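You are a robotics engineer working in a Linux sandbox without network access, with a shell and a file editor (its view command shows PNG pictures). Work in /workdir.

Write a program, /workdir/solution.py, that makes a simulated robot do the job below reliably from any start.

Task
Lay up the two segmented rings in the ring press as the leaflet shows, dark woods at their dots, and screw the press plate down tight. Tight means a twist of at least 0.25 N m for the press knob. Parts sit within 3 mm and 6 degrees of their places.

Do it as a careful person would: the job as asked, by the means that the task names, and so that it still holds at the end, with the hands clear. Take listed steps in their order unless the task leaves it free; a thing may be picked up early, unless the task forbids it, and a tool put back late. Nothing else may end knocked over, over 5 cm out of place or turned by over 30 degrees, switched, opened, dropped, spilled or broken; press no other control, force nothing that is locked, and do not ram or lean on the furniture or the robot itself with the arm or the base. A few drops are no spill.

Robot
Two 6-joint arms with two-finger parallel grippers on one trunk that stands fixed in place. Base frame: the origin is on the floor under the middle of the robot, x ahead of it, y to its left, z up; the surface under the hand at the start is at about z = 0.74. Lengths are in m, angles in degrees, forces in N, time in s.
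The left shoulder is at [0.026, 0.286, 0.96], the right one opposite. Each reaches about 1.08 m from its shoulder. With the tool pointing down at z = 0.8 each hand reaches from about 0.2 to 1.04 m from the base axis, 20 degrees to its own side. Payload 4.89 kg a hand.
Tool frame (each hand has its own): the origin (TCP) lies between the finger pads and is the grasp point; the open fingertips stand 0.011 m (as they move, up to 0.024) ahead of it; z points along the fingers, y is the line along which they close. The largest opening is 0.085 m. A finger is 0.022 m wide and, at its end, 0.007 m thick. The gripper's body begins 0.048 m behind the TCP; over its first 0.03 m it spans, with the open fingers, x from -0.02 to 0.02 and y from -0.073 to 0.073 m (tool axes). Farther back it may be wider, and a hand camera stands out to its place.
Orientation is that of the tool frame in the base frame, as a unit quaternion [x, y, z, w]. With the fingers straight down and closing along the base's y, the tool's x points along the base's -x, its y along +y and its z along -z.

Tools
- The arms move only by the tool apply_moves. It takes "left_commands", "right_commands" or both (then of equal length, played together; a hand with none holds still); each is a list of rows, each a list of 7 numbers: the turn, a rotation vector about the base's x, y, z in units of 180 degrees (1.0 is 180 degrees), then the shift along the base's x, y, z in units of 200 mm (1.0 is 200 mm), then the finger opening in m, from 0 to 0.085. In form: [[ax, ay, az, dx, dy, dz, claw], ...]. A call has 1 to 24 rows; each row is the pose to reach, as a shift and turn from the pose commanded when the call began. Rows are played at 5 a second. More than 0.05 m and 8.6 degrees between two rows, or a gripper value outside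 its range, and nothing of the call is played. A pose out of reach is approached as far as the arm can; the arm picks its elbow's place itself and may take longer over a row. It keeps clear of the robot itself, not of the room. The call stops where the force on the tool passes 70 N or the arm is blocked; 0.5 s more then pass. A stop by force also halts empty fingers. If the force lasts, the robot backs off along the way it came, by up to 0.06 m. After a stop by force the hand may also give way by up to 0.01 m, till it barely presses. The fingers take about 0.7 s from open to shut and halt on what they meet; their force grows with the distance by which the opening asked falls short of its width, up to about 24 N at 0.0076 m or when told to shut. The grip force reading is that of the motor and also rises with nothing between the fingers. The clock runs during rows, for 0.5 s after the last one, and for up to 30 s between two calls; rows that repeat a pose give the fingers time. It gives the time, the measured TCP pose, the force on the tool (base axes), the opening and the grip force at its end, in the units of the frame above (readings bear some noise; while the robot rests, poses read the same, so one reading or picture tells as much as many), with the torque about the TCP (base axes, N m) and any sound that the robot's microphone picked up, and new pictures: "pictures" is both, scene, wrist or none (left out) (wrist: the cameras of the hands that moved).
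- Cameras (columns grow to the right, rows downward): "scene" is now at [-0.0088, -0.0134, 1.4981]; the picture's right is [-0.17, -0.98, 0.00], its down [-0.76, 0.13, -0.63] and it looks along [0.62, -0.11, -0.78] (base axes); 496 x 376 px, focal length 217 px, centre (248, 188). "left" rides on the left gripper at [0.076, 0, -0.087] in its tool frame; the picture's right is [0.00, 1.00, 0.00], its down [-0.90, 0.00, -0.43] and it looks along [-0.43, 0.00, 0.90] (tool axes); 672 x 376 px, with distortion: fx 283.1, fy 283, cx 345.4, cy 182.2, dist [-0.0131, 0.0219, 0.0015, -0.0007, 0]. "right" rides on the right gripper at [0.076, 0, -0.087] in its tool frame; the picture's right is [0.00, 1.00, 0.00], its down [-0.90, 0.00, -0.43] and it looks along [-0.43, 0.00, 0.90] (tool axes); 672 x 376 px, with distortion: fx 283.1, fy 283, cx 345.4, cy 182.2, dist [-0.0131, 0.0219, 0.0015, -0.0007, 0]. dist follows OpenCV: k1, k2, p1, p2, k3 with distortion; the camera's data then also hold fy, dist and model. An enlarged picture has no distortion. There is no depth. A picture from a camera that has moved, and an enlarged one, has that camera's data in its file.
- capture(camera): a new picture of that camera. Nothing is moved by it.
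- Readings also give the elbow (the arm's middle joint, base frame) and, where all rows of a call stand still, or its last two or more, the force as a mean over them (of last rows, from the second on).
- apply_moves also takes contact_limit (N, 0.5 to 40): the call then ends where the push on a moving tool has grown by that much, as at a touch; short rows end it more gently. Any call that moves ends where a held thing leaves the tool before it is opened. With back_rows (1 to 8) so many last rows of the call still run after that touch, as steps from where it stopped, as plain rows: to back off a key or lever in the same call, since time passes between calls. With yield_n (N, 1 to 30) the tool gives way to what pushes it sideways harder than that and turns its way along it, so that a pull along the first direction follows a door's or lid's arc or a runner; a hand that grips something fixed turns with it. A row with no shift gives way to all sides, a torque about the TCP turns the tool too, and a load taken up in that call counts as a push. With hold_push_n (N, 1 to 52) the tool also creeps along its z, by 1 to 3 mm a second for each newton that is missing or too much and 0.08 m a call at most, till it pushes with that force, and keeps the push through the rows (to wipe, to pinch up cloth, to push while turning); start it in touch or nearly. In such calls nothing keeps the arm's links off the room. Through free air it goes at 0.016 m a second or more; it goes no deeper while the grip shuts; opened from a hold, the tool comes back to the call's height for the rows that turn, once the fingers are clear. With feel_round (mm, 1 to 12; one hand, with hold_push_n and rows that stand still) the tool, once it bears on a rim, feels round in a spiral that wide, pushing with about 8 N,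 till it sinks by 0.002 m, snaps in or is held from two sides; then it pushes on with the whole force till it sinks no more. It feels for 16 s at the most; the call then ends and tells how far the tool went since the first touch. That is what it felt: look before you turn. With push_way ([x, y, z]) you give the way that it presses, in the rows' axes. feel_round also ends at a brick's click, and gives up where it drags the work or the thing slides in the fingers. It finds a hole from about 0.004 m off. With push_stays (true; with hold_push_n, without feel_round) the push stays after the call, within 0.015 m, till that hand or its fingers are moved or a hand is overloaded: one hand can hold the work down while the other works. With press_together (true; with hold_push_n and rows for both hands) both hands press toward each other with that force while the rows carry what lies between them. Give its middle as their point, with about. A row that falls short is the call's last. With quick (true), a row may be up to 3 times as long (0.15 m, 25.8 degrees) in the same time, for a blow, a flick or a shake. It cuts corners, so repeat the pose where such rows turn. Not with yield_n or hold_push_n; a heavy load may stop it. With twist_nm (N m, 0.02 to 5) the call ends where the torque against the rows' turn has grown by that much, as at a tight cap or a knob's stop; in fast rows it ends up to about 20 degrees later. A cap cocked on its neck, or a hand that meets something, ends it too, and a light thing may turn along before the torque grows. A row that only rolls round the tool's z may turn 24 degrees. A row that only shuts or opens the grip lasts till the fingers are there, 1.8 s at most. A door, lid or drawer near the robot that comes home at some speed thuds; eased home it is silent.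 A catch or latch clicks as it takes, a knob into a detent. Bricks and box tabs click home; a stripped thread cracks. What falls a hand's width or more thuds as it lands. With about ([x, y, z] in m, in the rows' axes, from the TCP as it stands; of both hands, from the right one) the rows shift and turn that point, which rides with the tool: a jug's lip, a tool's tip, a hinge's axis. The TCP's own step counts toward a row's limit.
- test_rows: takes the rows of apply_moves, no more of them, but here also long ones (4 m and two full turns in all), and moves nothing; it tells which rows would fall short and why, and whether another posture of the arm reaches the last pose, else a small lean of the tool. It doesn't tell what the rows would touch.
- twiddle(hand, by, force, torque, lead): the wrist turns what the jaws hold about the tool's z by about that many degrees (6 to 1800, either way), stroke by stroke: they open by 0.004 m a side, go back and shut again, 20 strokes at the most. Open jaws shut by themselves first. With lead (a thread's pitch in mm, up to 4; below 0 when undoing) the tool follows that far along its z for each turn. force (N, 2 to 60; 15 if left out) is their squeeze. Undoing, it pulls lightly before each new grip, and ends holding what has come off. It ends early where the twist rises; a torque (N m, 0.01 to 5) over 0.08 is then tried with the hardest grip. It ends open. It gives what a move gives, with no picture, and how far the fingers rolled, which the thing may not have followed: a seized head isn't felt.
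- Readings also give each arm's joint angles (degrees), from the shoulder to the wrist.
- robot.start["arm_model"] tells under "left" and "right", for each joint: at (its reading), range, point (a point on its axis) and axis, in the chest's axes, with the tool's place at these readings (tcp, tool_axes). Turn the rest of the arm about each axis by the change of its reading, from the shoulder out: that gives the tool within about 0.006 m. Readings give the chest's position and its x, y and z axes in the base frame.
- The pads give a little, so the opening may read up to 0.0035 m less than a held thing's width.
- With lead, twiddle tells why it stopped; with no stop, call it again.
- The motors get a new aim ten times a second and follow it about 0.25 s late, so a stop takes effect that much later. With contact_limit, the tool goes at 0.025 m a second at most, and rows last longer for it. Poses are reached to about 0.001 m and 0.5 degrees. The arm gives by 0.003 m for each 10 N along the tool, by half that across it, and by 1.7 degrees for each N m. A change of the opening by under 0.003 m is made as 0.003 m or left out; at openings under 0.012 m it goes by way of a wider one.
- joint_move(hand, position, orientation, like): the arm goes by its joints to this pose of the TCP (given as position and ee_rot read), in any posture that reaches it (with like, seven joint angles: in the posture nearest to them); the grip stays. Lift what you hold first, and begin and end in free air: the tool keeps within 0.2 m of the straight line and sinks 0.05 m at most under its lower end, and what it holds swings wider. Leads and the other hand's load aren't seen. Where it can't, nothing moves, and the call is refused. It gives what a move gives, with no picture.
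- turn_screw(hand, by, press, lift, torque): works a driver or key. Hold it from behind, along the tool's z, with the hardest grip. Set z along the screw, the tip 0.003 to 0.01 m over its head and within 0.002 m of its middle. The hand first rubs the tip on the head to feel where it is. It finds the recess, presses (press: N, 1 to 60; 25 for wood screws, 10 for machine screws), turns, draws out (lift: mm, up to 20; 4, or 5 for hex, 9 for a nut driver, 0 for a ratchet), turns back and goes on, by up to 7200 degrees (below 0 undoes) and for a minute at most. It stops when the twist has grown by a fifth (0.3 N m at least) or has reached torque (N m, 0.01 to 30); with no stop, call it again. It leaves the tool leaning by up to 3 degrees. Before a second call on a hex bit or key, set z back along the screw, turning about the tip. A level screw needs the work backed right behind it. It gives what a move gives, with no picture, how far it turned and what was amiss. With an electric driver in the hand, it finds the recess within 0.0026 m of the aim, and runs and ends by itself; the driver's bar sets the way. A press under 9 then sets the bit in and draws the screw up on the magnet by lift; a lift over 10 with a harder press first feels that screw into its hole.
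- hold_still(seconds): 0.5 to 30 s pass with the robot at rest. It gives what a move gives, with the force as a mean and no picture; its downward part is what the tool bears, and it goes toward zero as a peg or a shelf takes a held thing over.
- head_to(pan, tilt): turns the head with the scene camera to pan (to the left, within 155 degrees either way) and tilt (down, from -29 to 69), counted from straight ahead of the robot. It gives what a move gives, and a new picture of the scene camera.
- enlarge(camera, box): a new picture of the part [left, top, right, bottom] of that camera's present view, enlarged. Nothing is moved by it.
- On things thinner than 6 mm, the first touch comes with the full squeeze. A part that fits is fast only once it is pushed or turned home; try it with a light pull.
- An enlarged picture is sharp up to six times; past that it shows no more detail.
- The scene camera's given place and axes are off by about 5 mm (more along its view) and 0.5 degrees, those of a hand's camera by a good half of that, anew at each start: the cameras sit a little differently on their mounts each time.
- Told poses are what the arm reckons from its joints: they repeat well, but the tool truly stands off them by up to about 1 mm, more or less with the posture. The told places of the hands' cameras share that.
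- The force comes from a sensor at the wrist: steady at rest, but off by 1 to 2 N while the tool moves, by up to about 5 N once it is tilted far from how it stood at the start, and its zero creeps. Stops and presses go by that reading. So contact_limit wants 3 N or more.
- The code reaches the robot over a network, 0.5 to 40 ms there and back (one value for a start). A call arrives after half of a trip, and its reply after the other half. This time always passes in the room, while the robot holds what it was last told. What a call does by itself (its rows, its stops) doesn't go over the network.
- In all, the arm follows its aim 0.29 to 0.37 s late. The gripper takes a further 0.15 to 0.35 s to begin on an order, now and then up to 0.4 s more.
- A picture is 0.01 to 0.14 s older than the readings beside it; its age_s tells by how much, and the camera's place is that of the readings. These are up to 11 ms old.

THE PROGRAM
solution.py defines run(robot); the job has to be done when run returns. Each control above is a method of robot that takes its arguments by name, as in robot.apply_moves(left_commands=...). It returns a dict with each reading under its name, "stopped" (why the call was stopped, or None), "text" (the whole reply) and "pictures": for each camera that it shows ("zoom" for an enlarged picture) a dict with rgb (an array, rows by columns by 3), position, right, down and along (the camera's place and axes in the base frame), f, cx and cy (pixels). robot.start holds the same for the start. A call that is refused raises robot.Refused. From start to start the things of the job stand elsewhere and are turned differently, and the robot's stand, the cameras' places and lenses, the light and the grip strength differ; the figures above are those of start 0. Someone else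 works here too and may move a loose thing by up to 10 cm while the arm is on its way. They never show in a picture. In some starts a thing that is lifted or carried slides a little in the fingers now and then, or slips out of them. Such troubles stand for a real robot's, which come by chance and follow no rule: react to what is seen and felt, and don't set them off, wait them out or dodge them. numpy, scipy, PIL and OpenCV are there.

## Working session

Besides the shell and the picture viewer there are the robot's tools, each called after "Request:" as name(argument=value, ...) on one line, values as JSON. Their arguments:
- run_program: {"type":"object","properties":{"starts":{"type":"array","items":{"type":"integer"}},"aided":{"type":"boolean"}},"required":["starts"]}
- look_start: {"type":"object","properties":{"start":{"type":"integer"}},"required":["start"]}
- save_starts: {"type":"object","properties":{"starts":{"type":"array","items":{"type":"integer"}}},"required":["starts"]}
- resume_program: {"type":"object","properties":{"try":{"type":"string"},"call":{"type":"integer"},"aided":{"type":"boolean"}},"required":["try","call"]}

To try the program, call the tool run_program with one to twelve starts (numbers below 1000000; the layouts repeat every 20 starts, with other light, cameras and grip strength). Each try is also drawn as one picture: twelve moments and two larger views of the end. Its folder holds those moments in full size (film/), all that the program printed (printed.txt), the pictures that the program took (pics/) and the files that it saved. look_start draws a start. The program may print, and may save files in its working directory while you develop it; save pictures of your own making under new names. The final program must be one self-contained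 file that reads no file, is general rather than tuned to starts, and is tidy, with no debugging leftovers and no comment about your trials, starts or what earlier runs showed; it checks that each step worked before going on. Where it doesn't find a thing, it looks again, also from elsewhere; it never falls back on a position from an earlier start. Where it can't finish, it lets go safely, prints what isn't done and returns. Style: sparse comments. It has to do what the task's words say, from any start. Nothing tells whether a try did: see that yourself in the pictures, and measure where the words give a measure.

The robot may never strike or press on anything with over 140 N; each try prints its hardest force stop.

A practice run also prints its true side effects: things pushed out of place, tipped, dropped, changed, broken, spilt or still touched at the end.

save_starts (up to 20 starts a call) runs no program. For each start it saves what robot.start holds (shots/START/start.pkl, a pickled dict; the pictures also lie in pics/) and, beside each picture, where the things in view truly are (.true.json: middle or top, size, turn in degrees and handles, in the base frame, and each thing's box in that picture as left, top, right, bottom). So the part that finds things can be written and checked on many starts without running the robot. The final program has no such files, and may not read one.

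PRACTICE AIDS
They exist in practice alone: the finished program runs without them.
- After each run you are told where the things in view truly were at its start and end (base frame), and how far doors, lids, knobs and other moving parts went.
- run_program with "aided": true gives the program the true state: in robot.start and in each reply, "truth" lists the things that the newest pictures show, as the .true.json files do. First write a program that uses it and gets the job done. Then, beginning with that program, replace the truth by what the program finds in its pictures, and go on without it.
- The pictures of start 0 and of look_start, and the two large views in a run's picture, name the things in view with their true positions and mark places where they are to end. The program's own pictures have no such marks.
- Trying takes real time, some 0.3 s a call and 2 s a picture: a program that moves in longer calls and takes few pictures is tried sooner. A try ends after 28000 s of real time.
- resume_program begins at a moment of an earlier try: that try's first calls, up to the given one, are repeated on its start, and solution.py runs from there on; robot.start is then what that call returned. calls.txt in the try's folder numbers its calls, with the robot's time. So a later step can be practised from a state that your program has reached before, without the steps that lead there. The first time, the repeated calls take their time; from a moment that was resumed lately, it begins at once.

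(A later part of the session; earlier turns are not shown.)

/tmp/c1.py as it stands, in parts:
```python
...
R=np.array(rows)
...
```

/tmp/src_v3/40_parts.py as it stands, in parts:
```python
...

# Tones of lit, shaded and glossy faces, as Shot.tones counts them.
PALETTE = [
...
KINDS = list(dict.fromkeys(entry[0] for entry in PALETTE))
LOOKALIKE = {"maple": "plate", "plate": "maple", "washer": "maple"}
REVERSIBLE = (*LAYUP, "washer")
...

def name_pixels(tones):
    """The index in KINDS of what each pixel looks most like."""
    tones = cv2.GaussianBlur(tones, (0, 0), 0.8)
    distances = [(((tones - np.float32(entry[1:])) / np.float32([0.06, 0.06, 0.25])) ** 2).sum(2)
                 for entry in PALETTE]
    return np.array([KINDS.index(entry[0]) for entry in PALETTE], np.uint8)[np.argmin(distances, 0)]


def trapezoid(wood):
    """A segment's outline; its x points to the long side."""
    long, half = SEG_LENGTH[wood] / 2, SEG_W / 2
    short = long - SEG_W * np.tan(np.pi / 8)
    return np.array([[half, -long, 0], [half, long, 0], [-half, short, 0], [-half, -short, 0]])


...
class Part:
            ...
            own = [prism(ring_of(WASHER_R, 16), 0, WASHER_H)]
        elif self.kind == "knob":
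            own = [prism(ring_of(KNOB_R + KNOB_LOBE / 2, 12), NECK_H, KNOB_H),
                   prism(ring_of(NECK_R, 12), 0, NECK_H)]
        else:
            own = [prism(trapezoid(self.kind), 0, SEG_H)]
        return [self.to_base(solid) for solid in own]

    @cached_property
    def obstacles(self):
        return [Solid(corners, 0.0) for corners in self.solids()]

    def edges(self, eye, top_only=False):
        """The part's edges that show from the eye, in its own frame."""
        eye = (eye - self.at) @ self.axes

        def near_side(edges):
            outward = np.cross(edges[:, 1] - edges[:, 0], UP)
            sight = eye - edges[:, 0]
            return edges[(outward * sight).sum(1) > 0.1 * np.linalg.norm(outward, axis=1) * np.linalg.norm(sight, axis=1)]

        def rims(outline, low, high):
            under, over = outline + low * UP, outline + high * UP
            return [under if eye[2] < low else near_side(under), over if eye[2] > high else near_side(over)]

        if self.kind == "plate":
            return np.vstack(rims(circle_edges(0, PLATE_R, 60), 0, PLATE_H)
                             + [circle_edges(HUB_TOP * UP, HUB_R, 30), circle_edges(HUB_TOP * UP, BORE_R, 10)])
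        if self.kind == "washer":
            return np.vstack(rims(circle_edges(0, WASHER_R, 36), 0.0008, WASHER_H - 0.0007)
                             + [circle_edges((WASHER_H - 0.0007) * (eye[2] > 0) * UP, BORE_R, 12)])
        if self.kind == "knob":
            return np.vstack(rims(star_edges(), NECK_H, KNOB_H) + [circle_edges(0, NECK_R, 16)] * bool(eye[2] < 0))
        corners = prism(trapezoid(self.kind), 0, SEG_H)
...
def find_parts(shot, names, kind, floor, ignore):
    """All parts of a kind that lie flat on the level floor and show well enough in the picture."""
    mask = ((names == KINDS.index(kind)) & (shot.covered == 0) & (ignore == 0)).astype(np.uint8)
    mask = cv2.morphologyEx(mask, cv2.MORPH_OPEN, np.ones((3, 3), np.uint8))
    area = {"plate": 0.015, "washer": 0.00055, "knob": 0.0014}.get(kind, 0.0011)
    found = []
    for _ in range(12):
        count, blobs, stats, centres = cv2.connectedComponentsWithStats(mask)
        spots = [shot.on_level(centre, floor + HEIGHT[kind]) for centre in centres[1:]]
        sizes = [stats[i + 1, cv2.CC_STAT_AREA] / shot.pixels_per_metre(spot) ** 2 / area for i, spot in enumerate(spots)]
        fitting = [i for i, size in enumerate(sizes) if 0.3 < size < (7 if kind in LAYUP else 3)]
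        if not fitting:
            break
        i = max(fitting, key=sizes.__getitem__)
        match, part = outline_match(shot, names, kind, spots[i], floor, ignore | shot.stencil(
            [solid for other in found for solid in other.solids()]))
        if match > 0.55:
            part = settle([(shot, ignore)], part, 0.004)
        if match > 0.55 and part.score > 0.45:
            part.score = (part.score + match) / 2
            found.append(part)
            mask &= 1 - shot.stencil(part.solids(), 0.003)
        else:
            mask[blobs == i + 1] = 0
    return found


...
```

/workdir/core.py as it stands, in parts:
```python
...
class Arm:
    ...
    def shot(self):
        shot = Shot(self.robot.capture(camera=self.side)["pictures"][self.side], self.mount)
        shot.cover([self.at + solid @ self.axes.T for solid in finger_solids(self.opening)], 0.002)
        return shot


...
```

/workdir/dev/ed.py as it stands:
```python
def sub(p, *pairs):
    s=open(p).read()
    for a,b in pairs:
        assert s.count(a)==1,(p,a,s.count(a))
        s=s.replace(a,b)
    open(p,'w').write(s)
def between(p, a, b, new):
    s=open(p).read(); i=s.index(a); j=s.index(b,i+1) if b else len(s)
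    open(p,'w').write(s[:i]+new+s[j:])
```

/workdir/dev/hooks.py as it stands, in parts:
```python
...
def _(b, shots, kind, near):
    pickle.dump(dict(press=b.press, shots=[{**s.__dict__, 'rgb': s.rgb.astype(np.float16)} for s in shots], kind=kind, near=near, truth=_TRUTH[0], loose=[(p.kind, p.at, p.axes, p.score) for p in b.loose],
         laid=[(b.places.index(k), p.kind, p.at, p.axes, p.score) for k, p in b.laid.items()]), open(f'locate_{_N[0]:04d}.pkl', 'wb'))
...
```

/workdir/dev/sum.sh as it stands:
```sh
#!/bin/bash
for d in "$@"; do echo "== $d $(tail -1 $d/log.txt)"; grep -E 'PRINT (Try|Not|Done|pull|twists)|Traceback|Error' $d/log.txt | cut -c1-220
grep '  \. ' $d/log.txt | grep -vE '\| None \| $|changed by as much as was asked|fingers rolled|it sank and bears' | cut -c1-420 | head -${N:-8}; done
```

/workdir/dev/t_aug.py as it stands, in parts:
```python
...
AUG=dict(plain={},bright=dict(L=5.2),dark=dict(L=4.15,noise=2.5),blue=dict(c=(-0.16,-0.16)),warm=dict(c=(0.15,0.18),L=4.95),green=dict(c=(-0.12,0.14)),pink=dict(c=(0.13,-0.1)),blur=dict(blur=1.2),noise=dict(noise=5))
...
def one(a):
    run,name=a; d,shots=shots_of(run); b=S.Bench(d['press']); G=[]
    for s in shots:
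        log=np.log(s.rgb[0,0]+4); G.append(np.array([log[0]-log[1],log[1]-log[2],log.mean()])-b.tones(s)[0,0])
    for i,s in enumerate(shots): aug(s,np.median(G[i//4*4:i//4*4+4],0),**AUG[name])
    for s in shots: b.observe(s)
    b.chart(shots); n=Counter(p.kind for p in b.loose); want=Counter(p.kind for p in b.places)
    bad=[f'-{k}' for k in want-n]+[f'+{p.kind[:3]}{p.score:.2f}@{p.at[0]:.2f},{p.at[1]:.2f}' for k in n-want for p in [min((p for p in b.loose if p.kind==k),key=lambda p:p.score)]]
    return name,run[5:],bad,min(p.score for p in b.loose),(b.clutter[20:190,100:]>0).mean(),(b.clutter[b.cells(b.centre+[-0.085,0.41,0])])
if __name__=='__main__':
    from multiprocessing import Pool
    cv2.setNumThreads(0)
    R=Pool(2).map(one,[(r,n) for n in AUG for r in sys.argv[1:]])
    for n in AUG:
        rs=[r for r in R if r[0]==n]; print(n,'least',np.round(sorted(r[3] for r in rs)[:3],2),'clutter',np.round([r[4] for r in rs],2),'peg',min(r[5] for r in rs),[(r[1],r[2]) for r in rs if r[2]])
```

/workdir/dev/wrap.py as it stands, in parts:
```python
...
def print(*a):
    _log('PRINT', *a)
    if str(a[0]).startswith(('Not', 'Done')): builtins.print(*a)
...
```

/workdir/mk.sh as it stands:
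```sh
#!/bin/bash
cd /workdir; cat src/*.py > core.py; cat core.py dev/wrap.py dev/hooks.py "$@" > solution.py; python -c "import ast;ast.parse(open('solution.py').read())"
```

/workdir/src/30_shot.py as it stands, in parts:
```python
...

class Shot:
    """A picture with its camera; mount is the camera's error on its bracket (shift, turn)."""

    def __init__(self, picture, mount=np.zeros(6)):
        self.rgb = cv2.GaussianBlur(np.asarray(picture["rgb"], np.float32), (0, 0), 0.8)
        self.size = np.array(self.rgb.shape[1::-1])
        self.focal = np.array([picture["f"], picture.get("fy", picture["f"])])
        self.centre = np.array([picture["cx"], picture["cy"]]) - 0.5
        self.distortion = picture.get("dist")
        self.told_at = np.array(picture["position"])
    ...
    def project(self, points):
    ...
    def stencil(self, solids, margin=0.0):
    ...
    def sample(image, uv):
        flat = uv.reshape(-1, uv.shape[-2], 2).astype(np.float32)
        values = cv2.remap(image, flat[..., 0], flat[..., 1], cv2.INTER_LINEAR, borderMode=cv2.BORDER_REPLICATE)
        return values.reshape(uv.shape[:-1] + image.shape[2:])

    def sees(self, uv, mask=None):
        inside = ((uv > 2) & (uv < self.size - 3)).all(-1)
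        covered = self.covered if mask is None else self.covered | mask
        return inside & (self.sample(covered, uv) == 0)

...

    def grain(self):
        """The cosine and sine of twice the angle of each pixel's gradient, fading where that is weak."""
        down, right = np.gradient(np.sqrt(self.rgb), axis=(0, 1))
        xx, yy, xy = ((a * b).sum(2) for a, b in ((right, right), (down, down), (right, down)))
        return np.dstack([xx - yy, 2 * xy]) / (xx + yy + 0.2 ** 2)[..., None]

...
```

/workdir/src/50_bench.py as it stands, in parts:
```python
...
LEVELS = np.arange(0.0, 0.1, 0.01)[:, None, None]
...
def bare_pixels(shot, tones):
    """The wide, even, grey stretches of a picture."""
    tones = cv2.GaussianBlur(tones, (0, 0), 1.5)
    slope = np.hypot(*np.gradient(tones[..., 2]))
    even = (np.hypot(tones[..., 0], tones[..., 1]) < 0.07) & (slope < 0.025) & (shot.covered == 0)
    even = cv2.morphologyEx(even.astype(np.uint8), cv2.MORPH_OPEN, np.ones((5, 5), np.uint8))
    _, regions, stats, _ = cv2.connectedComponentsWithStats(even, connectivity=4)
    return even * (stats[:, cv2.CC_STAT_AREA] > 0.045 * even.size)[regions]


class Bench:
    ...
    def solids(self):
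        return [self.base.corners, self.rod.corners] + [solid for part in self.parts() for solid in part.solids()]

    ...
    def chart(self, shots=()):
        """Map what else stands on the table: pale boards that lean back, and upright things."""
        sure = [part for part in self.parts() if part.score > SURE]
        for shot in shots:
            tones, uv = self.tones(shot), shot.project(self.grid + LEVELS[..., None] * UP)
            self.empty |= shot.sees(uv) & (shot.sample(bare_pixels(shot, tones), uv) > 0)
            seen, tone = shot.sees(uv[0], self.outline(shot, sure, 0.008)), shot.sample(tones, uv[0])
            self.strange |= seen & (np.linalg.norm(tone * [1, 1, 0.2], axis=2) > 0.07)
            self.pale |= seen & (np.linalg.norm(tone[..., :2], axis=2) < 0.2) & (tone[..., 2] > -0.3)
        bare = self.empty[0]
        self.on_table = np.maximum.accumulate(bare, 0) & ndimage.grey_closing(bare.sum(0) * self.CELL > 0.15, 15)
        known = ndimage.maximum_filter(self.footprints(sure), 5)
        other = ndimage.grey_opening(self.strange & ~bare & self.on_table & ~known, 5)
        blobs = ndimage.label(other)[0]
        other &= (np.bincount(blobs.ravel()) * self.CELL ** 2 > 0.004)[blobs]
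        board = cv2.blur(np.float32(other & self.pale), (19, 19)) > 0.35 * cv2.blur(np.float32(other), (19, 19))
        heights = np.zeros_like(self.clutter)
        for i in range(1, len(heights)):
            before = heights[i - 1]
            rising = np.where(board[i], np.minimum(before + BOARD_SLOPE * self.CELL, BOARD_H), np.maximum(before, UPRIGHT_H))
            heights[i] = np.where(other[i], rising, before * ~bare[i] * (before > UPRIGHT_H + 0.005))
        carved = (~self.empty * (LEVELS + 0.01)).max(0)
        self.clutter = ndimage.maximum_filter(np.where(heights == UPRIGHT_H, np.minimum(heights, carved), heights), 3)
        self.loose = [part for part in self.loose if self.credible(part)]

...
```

```bash
cd /workdir && cat >> /tmp/c1.py <<'EOF'
N=sorted(int(d[6:]) for d in glob.glob('shots/*'))
print(sorted([(round(float(R[i,c,2]),2),N[i],'LR'[c]) for i in range(len(N)) for c in (0,1)])[-10:])
print([(n,np.round(R[N.index(n),:2,2],2).tolist()) for n in (11,12,13,16,17,18)])
print(sorted([(round(float(R[i,c,2]+0.67*R[i,c,0]+0.33*R[i,c,1]),2),N[i],'LR'[c]) for i in range(len(N)) for c in (0,1)])[-10:])
EOF
OMP_NUM_THREADS=1 python /tmp/c1.py | tail -3; grep -n "names\|KINDS\|tones(" src/*.py | cut -c1-170
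```

```text
[(4.93, 251, 'L'), (4.94, 11, 'L'), (4.95, 11, 'R'), (4.96, 219, 'R'), (4.96, 224, 'R'), (4.99, 224, 'L'), (4.99, 228, 'L'), (5.0, 16, 'R'), (5.02, 9, 'R'), (5.09, 240, 'R')]
[(11, [4.940000057220459, 4.949999809265137]), (12, [4.840000152587891, 4.869999885559082]), (13, [4.46999979019165, 4.559999942779541]), (16, [4.760000228881836, 5.0]), (17, [4.610000133514404, 4.550000190734863]), (18, [4.630000114440918, 4.53000020980835])]
[(4.93, 251, 'L'), (4.94, 11, 'R'), (4.94, 224, 'R'), (4.95, 16, 'R'), (4.96, 2, 'L'), (4.97, 11, 'L'), (4.98, 219, 'R'), (4.99, 228, 'L'), (5.03, 9, 'R'), (5.32, 240, 'R')]
src/30_shot.py:66:    def tones(self, table_points, mask=None):
src/30_shot.py:170:    tones = shot.sample(shot.tones(grid[::10, ::10]), uv) * shot.sees(uv)[..., None]
src/40_parts.py:15:KINDS = list(dict.fromkeys(entry[0] for entry in PALETTE))
src/40_parts.py:23:    """The index in KINDS of what each pixel looks most like."""
src/40_parts.py:27:    return np.array([KINDS.index(entry[0]) for entry in PALETTE], np.uint8)[np.argmin(distances, 0)]
src/40_parts.py:193:def outline_match(shot, names, kind, around, floor, ignore):
src/40_parts.py:200:    alike = shot.sample((names == KINDS.index(kind)).astype(np.float32), uv)
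src/40_parts.py:222:def find_parts(shot, names, kind, floor, ignore):
src/40_parts.py:224:    mask = ((names == KINDS.index(kind)) & (shot.covered == 0) & (ignore == 0)).astype(np.uint8)
src/40_parts.py:236:        match, part = outline_match(shot, names, kind, spots[i], floor, ignore | shot.stencil(
src/50_bench.py:96:    def tones(self, shot):
src/50_bench.py:97:        return shot.tones(self.grid[40:-40:4, 60:-60:4], self.outline(shot, self.laid.values(), 0.005))
src/50_bench.py:117:        names = name_pixels(self.tones(shot))
src/50_bench.py:120:        found = [part for kind in kinds for part in find_parts(shot, names, kind, self.table, press)
src/50_bench.py:125:            vanished = shot.sees(uv, press).all() and (shot.sample(names, np.round(uv)) == 0).mean() > 0.8
src/50_bench.py:183:        names = name_pixels(self.tones(shot))
src/50_bench.py:184:        own, known = names == KINDS.index(kind), shot.stencil(self.solids()[1:], 0.001)
src/50_bench.py:185:        similar = (names == KINDS.index(LOOKALIKE.get(kind, kind))) & (shot.stencil(self.solids(), 0.002) == 0)
src/50_bench.py:221:            tones, uv = self.tones(shot), shot.project(self.grid + LEVELS[..., None] * UP)
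```

```bash
cd /workdir && python - <<'EOF'
import sys; sys.path.insert(0,'dev')
from ed import *
between('src/30_shot.py','    def tones(self, table_points, mask=None):','    def grain(self):','''    @cached_property
    def tones(self):
        """Redness, yellowness and lightness of each pixel."""
        return np.log(self.rgb + DARK) @ TO_TONES.T

    def grey(self, table_points, mask=None):
        """The table's tone: the commonest greyish one at these points."""
        uv = self.project(table_points)
        seen = self.sample(self.tones, uv)[self.sees(uv, mask)]
        if len(seen) < 30:
            seen = self.tones[::16, ::16].reshape(-1, 3)
        alike = distance.cdist(seen[:, :2], seen[:, :2]) < 0.04
        grey = seen[(alike.sum(1) * np.exp(-(seen[:, :2] ** 2).sum(1) / 0.25 ** 2)).argmax()]
        for _ in range(2):
            grey = np.median(seen[np.linalg.norm(seen[:, :2] - grey[:2], axis=1) < 0.06], 0)
        return grey

''')
sub('src/30_shot.py',('''class Shot:
''','''TO_TONES = np.float32([[1, -1, 0], [0, 1, -1], [1 / 3, 1 / 3, 1 / 3]])
DARK, GLARE = 4, 250


class Shot:
'''),("shot.sample(shot.tones(grid[::10, ::10]), uv)","shot.sample(shot.tones - shot.grey(grid[::10, ::10]), uv)"))
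between('src/40_parts.py','# Tones of lit','LOOKALIKE =','''# Tones of lit, shaded and glossy faces, counted from the table's.
PALETTE = {
    "table": [(0, 0, 0.2), (0, 0, -0.2), (0.01, 0.01, -0.6), (0.02, 0.02, -1.1)],
    "walnut": [(0.25, 0.21, -0.36), (0.19, 0.12, -0.86), (0.17, 0.13, -0.05)],
    "maple": [(0.09, 0.22, 0.52), (0.11, 0.21, -0.15), (0.11, 0.23, 0.35), (0.09, 0.22, 0.68)],
    "purpleheart": [(0.50, -0.31, -0.22), (0.34, -0.21, -0.78), (0.28, -0.17, 0.0)],
    "cherry": [(0.53, 0.40, -0.12), (0.46, 0.29, -0.63), (0.38, 0.27, 0.1)],
    "knob": [(0.95, 0.11, -0.45), (0.62, 0.06, -0.4)],
    "washer": [(0.03, 0.07, 0.55), (0.03, 0.07, 0.75)],
    "plate": [(0.17, 0.34, 0.1), (0.18, 0.32, -0.4)],
}
''')
between('src/40_parts.py','def name_pixels(tones):','def trapezoid','''def name_pixels(shot, grey):
    """For each kind, the pixels that look most like it. In glare the pale kinds look alike."""
    unit = np.float32([0.06, 0.06, 0.25])
    tones, distances = cv2.GaussianBlur(shot.tones, (0, 0), 0.8) / unit, {}
    for kind, faces in PALETTE.items():
        shown = TO_TONES @ np.linalg.solve(TO_TONES, np.transpose(faces + grey)).clip(max=np.log(255 + DARK))
        distances[kind] = distance.cdist(shown.T / unit, tones.reshape(-1, 3)).min(0).reshape(tones.shape[:2])
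    least = np.min(list(distances.values()), 0) + 0.5 * (shot.rgb.max(2) > GLARE)
    return {kind: far <= least for kind, far in distances.items()}


''')
sub('src/40_parts.py',
("def outline_match(shot, names, kind,","def outline_match(shot, own, kind,"),
("shot.sample((names == KINDS.index(kind)).astype(np.float32), uv)","shot.sample(np.float32(own), uv)"),
("def find_parts(shot, names, kind, floor, ignore):","def find_parts(shot, own, kind, floor, ignore):"),
('''show well enough in the picture."""
    mask = ((names == KINDS.index(kind)) & (shot.covered == 0) & (ignore == 0)).astype(np.uint8)''','''show well enough in the picture's pixels of that kind."""
    mask = np.uint8(own & (shot.covered == 0) & (ignore == 0))'''),
("outline_match(shot, names, kind, spots[i]","outline_match(shot, own, kind, spots[i]"))
sub('src/50_bench.py',
('''    def tones(self, shot):
        return shot.tones(self.grid''','''    def grey(self, shot):
        return shot.grey(self.grid'''),
('''        names = name_pixels(self.tones(shot))
        press''','''        named = name_pixels(shot, self.grey(shot))
        press'''),
("find_parts(shot, names, kind, self.table, press)","find_parts(shot, named[kind], kind, self.table, press)"),
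("(shot.sample(names, np.round(uv)) == 0).mean() > 0.8",'shot.sample(np.float32(named["table"]), uv).mean() > 0.8'),
('''        names = name_pixels(self.tones(shot))
        own, known = names == KINDS.index(kind), shot.stencil(self.solids()[1:], 0.001)
        similar = (names == KINDS.index(LOOKALIKE.get(kind, kind))) & (shot.stencil(self.solids(), 0.002) == 0)
        votes = 2 * np.max([own, 0.8''','''        named, known = name_pixels(shot, self.grey(shot)), shot.stencil(self.solids()[1:], 0.001)
        similar = named[LOOKALIKE.get(kind, kind)] & (shot.stencil(self.solids(), 0.002) == 0)
        votes = 2 * np.max([named[kind], 0.8'''),
("tones, uv = self.tones(shot), shot.project(self.grid + LEVELS","tones, uv = shot.tones - self.grey(shot), shot.project(self.grid + LEVELS"),
("& (slope < 0.025) & (shot.covered == 0)","& (slope < 0.025) & (shot.covered == 0) & (shot.rgb.max(2) < GLARE)"),
("seen & (np.linalg.norm(tone * [1, 1, 0.2], axis=2) > 0.07)","seen & ((np.linalg.norm(tone[..., :2], axis=2) > 0.07) | (np.abs(tone[..., 2]) > 0.3))"),
)
sub('dev/hooks.py',("{**s.__dict__, 'rgb'","{**{k: v for k, v in s.__dict__.items() if k != 'tones'}, 'rgb'"))
sub('dev/t_aug.py',("log=np.log(s.rgb[0,0]+4); G.append(np.array([log[0]-log[1],log[1]-log[2],log.mean()])-b.tones(s)[0,0])","G.append(b.grey(s)); del s.tones"),
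("if __name__=='__main__':\n","if __name__=='__main__':\n    import os\n    AUG['b505']=dict(L=5.05); AUG['b512']=dict(L=5.12,c=(-0.06,-0.06))\n    if os.environ.get('A'): AUG={k:AUG[k] for k in os.environ['A'].split()}\n"))
EOF
./mk.sh; time A="plain b505 b512 bright warm" OMP_NUM_THREADS=1 python dev/t_aug.py runs/028_start12{1,4,5,7} runs/021_start1{0,4} runs/019_start13 runs/022_start1{6,8,9}
```

```text
plain least [0.68 0.69 0.75] clutter [0.15 0.14 0.13 0.15 0.14 0.15 0.15 0.15 0.15 0.15] peg 0.095 [('021_start10', ['+wal0.68@0.54,0.53'])]
b505 least [0.7  0.75 0.76] clutter [0.15 0.14 0.13 0.15 0.15 0.15 0.15 0.15 0.15 0.15] peg 0.095 []
b512 least [0.7  0.76 0.76] clutter [0.15 0.14 0.13 0.15 0.15 0.15 0.15 0.15 0.16 0.15] peg 0.095 []
bright least [0.53 0.68 0.75] clutter [0.15 0.14 0.13 0.15 0.15 0.15 0.15 0.15 0.15 0.15] peg 0.095 [('021_start14', ['+wal0.53@1.09,-0.31'])]
warm least [0.71 0.75 0.76] clutter [0.15 0.14 0.13 0.15 0.15 0.15 0.15 0.15 0.15 0.15] peg 0.095 []
real	1m45.053s
user	3m2.854s
sys	0m4.196s
```

```bash
cd /workdir && time OMP_NUM_THREADS=1 timeout 570 python dev/t_loc.py runs/02[2357]*/locate*.pkl | tail -12
```

```text
BAD 022_start17/locate_0197.pkl maple z 0.75 tilt 0 | err [-4.3  5.7 -0.3] tilt 0 s 0.60 1.6s
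BAD 022_start18/locate_0694.pkl cherry z 0.75 tilt 0 | err [-10.5   3.8  -0.4] tilt 0 s 0.48 1.8s
BAD 023_start16/locate_0522.pkl purpleheart z 0.75 tilt 0 | err [ 30.  -81.8  58. ] tilt 0 s 0.21 2.1s
144 of 147
real	1m53.288s
user	3m21.319s
sys	0m13.653s
```

Request:
run_program(starts=[122,125,128,129,240], aided=false)

```text
start 122: the program ran to its end; ended at 731 s after 356 calls; force stops 0; side effects: none; picture: runs/033_start122/film.png
truly, at the start (base frame, m): walnut segment middle [0.45, -0.08, 0.75], turned -144.0 degrees; walnut segment middle [0.674, -0.217, 0.75], turned -159.0 degrees; walnut segment middle [0.585, 0.217, 0.75], turned -8.0 degrees; walnut segment middle [0.504, -0.171, 0.75], turned 33.0 degrees; maple segment middle [0.486, 0.032, 0.75], turned 148.0 degrees; maple segment middle [0.655, 0.323, 0.75], turned -175.0 degrees; maple segment middle [0.353, -0.117, 0.75], turned 47.0 degrees; maple segment middle [0.561, 0.287, 0.75], turned -15.0 degrees; purpleheart segment middle [0.64, 0.212, 0.75], turned 167.0 degrees; purpleheart segment middle [0.533, -0.097, 0.75], turned -1.0 degrees; purpleheart segment middle [0.654, -0.133, 0.75], turned 48.0 degrees; purpleheart segment middle [0.84, -0.082, 0.75], turned 101.0 degrees; cherry segment middle [0.499, 0.196, 0.75], turned -30.0 degrees; cherry segment middle [0.759, -0.096, 0.75], turned 136.0 degrees; cherry segment middle [0.718, 0.215, 0.75], turned -158.0 degrees; cherry segment middle [0.719, 0.335, 0.75], turned 167.0 degrees
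truly, at the end (base frame, m): walnut segment middle [0.621, 0.044, 0.768], turned 180.0 degrees; walnut segment middle [0.67, -0.004, 0.768], turned -90.0 degrees; maple segment middle [0.636, 0.01, 0.768], turned -135.0 degrees; purpleheart segment middle [0.691, -0.006, 0.788], turned -68.0 degrees; purpleheart segment middle [0.619, 0.024, 0.788], turned -157.0 degrees; cherry segment middle [0.65, -0.007, 0.788], turned -112.0 degrees; cherry segment middle [0.721, 0.024, 0.788], turned -23.0 degrees; cherry segment middle [0.619, 0.066, 0.788], turned 158.0 degrees; press plate middle [0.67, 0.045, 0.813], turned -95.0 degrees; nylon washer middle [0.67, 0.045, 0.832], turned -141.0 degrees; press knob middle [0.67, 0.045, 0.849], turned -83.0 degrees; walnut spacer middle [0.585, 0.425, 0.786], turned -90.0 degrees; walnut spacer middle [0.585, 0.475, 0.786], turned -90.0 degrees; walnut spacer middle [0.585, 0.525, 0.786], turned -90.0 degrees; walnut spacer middle [0.585, 0.575, 0.786], turned -90.0 degrees; peg board middle [0.585, 0.5, 0.754], turned -90.0 degrees
Done: both rings are laid up and the press plate is screwed down tight.

start 125: the program ran to its end; ended at 679 s after 357 calls; force stops 0; side effects: none; picture: runs/033_start125/film.png
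truly, at the start (base frame, m): walnut segment middle [0.322, -0.181, 0.75], turned 77.0 degrees; walnut segment middle [0.665, -0.224, 0.75], turned 64.0 degrees; walnut segment middle [0.427, 0.158, 0.75], turned 31.0 degrees; walnut segment middle [0.443, -0.265, 0.75], turned 169.0 degrees; maple segment middle [0.489, 0.218, 0.75], turned -11.0 degrees; maple segment middle [0.612, 0.22, 0.75], turned -178.0 degrees; maple segment middle [0.359, -0.248, 0.75], turned -117.0 degrees; maple segment middle [0.407, 0.285, 0.75], turned -76.0 degrees; purpleheart segment middle [0.566, 0.121, 0.75], turned 177.0 degrees; purpleheart segment middle [0.596, -0.231, 0.75], turned -30.0 degrees; purpleheart segment middle [0.429, -0.132, 0.75], turned -65.0 degrees; purpleheart segment middle [0.79, -0.207, 0.75], turned -5.0 degrees; cherry segment middle [0.435, 0.026, 0.75], turned -29.0 degrees; cherry segment middle [0.799, -0.115, 0.75], turned 18.0 degrees; cherry segment middle [0.63, 0.111, 0.75], turned 109.0 degrees; cherry segment middle [0.67, 0.198, 0.75], turned 2.0 degrees
truly, at the end (base frame, m): walnut segment middle [0.57, -0.055, 0.768], turned -180.0 degrees; walnut segment middle [0.62, -0.104, 0.768], turned -90.0 degrees; maple segment middle [0.585, -0.09, 0.768], turned -135.0 degrees; purpleheart segment middle [0.599, -0.004, 0.788], turned 112.0 degrees; purpleheart segment middle [0.57, -0.076, 0.788], turned -157.0 degrees; purpleheart segment middle [0.641, -0.107, 0.788], turned -68.0 degrees; cherry segment middle [0.599, -0.107, 0.788], turned -113.0 degrees; cherry segment middle [0.569, -0.034, 0.788], turned 157.0 degrees; press plate middle [0.621, -0.055, 0.813], turned -111.0 degrees; nylon washer middle [0.62, -0.055,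 0.832], turned -146.0 degrees; press knob middle [0.62, -0.055, 0.849], turned 24.0 degrees; walnut spacer middle [0.535, 0.475, 0.786], turned -90.0 degrees; walnut spacer middle [0.535, 0.425, 0.786], turned -90.0 degrees; walnut spacer middle [0.535, 0.375, 0.786], turned -90.0 degrees; walnut spacer middle [0.535, 0.325, 0.786], turned -90.0 degrees; balance weight middle [0.5, 0.55, 0.75], turned -180.0 degrees
Done: both rings are laid up and the press plate is screwed down tight.

start 128: the program ran to its end; ended at 831 s after 400 calls; force stops 0; side effects: none; picture: runs/033_start128/film.png
truly, at the start (base frame, m): walnut segment middle [0.607, -0.151, 0.75], turned 25.0 degrees; walnut segment middle [0.69, -0.135, 0.75], turned -147.0 degrees; walnut segment middle [0.618, 0.238, 0.75], turned -174.0 degrees; walnut segment middle [0.698, -0.229, 0.75], turned -163.0 degrees; maple segment middle [0.61, 0.168, 0.75], turned 67.0 degrees; maple segment middle [0.752, 0.315, 0.75], turned 63.0 degrees; maple segment middle [0.602, -0.232, 0.75], turned -32.0 degrees; maple segment middle [0.607, 0.374, 0.75], turned 134.0 degrees; purpleheart segment middle [0.767, 0.242, 0.75], turned -169.0 degrees; purpleheart segment middle [0.757, -0.138, 0.75], turned 2.0 degrees; purpleheart segment middle [0.606, -0.021, 0.75], turned -158.0 degrees; purpleheart segment middle [0.894, -0.214, 0.75], turned 108.0 degrees; cherry segment middle [0.714, 0.202, 0.75], turned -179.0 degrees; cherry segment middle [0.888, -0.099, 0.75], turned -28.0 degrees; cherry segment middle [0.831, 0.272, 0.75], turned -162.0 degrees; cherry segment middle [0.87, 0.362, 0.75], turned 57.0 degrees
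truly, at the end (base frame, m): walnut segment middle [0.77, -0.004, 0.768], turned -90.0 degrees; walnut segment middle [0.721, 0.045, 0.768], turned 180.0 degrees; maple segment middle [0.735, 0.011, 0.768], turned -135.0 degrees; purpleheart segment middle [0.791, -0.006, 0.788], turned -67.0 degrees; purpleheart segment middle [0.719, 0.024, 0.788], turned -157.0 degrees; cherry segment middle [0.821, 0.024, 0.788], turned -22.0 degrees; cherry segment middle [0.749, -0.006, 0.788], turned -113.0 degrees; cherry segment middle [0.719, 0.066, 0.788], turned 157.0 degrees; press plate middle [0.771, 0.045, 0.813], turned -108.0 degrees; nylon washer middle [0.769, 0.045, 0.832], turned -31.0 degrees; press knob middle [0.77, 0.045, 0.849], turned -139.0 degrees; walnut spacer middle [0.685, 0.425, 0.786], turned -90.0 degrees; walnut spacer middle [0.685, 0.475, 0.786], turned -90.0 degrees; walnut spacer middle [0.685, 0.525, 0.786], turned -90.0 degrees; walnut spacer middle [0.685, 0.575, 0.786], turned -90.0 degrees; peg board middle [0.685, 0.5, 0.754], turned -90.0 degrees
Done: both rings are laid up and the press plate is screwed down tight.

start 129: the program ran to its end; ended at 714 s after 346 calls; force stops 0; side effects: none; picture: runs/033_start129/film.png
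truly, at the start (base frame, m): walnut segment middle [0.506, -0.095, 0.75], turned -80.0 degrees; walnut segment middle [0.787, -0.321, 0.75], turned -178.0 degrees; walnut segment middle [0.6, 0.143, 0.75], turned 72.0 degrees; walnut segment middle [0.54, -0.291, 0.75], turned -118.0 degrees; maple segment middle [0.536, 0.0, 0.75], turned 166.0 degrees; maple segment middle [0.731, 0.128, 0.75], turned -162.0 degrees; maple segment middle [0.502, -0.224, 0.75], turned 52.0 degrees; maple segment middle [0.438, 0.052, 0.75], turned -33.0 degrees; purpleheart segment middle [0.719, 0.053, 0.75], turned -146.0 degrees; purpleheart segment middle [0.753, -0.237, 0.75], turned 90.0 degrees; purpleheart segment middle [0.635, -0.267, 0.75], turned -105.0 degrees; purpleheart segment middle [0.856, -0.322, 0.75], turned -14.0 degrees; cherry segment middle [0.631, 0.088, 0.75], turned -87.0 degrees; cherry segment middle [0.836, -0.237, 0.75], turned 56.0 degrees; cherry segment middle [0.794, 0.056, 0.75], turned 175.0 degrees; cherry segment middle [0.74, 0.189, 0.75], turned 100.0 degrees
truly, at the end (base frame, m): walnut segment middle [0.72, -0.154, 0.768], turned -90.0 degrees; walnut segment middle [0.671, -0.106, 0.768], turned 180.0 degrees; maple segment middle [0.685, -0.14, 0.768], turned -134.0 degrees; purpleheart segment middle [0.699, -0.055, 0.788], turned 112.0 degrees; purpleheart segment middle [0.741, -0.157, 0.788], turned -67.0 degrees; purpleheart segment middle [0.668, -0.127, 0.788], turned -158.0 degrees; cherry segment middle [0.669, -0.085, 0.788], turned 157.0 degrees; cherry segment middle [0.741, -0.054, 0.788], turned 67.0 degrees; cherry segment middle [0.698, -0.157, 0.788], turned -113.0 degrees; press plate middle [0.721, -0.105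, 0.813], turned 25.0 degrees; nylon washer middle [0.72, -0.105, 0.832], turned 24.0 degrees; press knob middle [0.72, -0.105, 0.849], turned -43.0 degrees; walnut spacer middle [0.635, 0.425, 0.786], turned -90.0 degrees; walnut spacer middle [0.635, 0.375, 0.786], turned -90.0 degrees; balance weight middle [0.6, 0.5, 0.75], turned 180.0 degrees; walnut spacer middle [0.635, 0.325, 0.786], turned -90.0 degrees
Done: both rings are laid up and the press plate is screwed down tight.

start 240: the program ran to its end; ended at 703 s after 345 calls; force stops 0; side effects: none; picture: runs/033_start240/film.png
truly, at the start (base frame, m): walnut segment middle [0.517, -0.292, 0.75], turned 1.0 degrees; walnut segment middle [0.732, -0.389, 0.75], turned 177.0 degrees; walnut segment middle [0.601, 0.159, 0.75], turned 179.0 degrees; walnut segment middle [0.602, -0.342, 0.75], turned 169.0 degrees; maple segment middle [0.484, 0.013, 0.75], turned -23.0 degrees; maple segment middle [0.672, 0.165, 0.75], turned -159.0 degrees; maple segment middle [0.431, -0.251, 0.75], turned 115.0 degrees; maple segment middle [0.424, 0.07, 0.75], turned -8.0 degrees; purpleheart segment middle [0.661, 0.073, 0.75], turned 173.0 degrees; purpleheart segment middle [0.678, -0.276, 0.75], turned -1.0 degrees; purpleheart segment middle [0.614, -0.272, 0.75], turned -129.0 degrees; purpleheart segment middle [0.781, -0.395, 0.75], turned 179.0 degrees; cherry segment middle [0.584, 0.074, 0.75], turned -173.0 degrees; cherry segment middle [0.819, -0.149, 0.75], turned -15.0 degrees; cherry segment middle [0.73, 0.069, 0.75], turned 103.0 degrees; cherry segment middle [0.738, 0.175, 0.75], turned -10.0 degrees
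truly, at the end (base frame, m): walnut segment middle [0.67, -0.155, 0.768], turned -90.0 degrees; walnut segment middle [0.621, -0.105, 0.768], turned -180.0 degrees; maple segment middle [0.636, -0.139, 0.768], turned -135.0 degrees; purpleheart segment middle [0.649, -0.055, 0.788], turned 112.0 degrees; purpleheart segment middle [0.691, -0.157, 0.788], turned -68.0 degrees; purpleheart segment middle [0.619, -0.126, 0.788], turned -157.0 degrees; cherry segment middle [0.648, -0.157, 0.788], turned -112.0 degrees; cherry segment middle [0.692, -0.054, 0.788], turned 68.0 degrees; cherry segment middle [0.619, -0.084, 0.788], turned 157.0 degrees; press plate middle [0.671, -0.105, 0.813], turned -113.0 degrees; nylon washer middle [0.67, -0.106, 0.832], turned 7.0 degrees; press knob middle [0.67, -0.105, 0.849], turned 136.0 degrees; walnut spacer middle [0.585, 0.425, 0.786], turned -90.0 degrees; walnut spacer middle [0.585, 0.375, 0.786], turned -90.0 degrees; walnut spacer middle [0.585, 0.325, 0.786], turned -90.0 degrees; walnut spacer middle [0.585, 0.275, 0.786], turned -90.0 degrees
Done: both rings are laid up and the press plate is screwed down tight.
```

```bash
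cd /workdir; ls runs | tail -5; cat mk.sh; wc -l src/*.py; dev/sum.sh runs/033_* 2>&1 | head -120
```

```text
033_start122
033_start125
033_start128
033_start129
033_start240
#!/bin/bash
cd /workdir; cat src/*.py > core.py; cat core.py dev/wrap.py dev/hooks.py "$@" > solution.py; python -c "import ast;ast.parse(open('solution.py').read())"
   88 src/10_head.py
  203 src/20_arm.py
  229 src/30_shot.py
  316 src/40_parts.py
  251 src/50_bench.py
  239 src/60_plan.py
  468 src/70_job.py
 1794 total
== runs/033_start122 [356 731s] END cpu 19.864995172
[262 429s] PRINT Trying again: a cherry slipped out
[355 728s] PRINT Done: both rings are laid up and the press plate is screwed down tight.
[261 428s]   . apply_moves {'left_commands': 16} [0.7279 0.191  0.8252] F [-1.3  0.1 -1.1] T -0.09 o 0.0 | stopped in row 11 (left hand): the held thing left the tool; the commanded pose is now the measured one | stopped in row 11 (left hand): the held thing left the tool; the commanded pose is now the measured one
== runs/033_start125 [357 679s] END cpu 19.980020819000003
[356 676s] PRINT Done: both rings are laid up and the press plate is screwed down tight.
== runs/033_start128 [400 831s] END cpu 31.509932595
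[44 72s] PRINT Trying again: a walnut is not where it was
[54 88s] PRINT Trying again: a walnut is not where it was
[399 827s] PRINT Done: both rings are laid up and the press plate is screwed down tight.
== runs/033_start129 [346 714s] END cpu 20.387131585
[59 101s] PRINT Trying again: a walnut is not where it was
[345 710s] PRINT Done: both rings are laid up and the press plate is screwed down tight.
== runs/033_start240 [345 703s] END cpu 18.377060754000002
[344 700s] PRINT Done: both rings are laid up and the press plate is screwed down tight.
```

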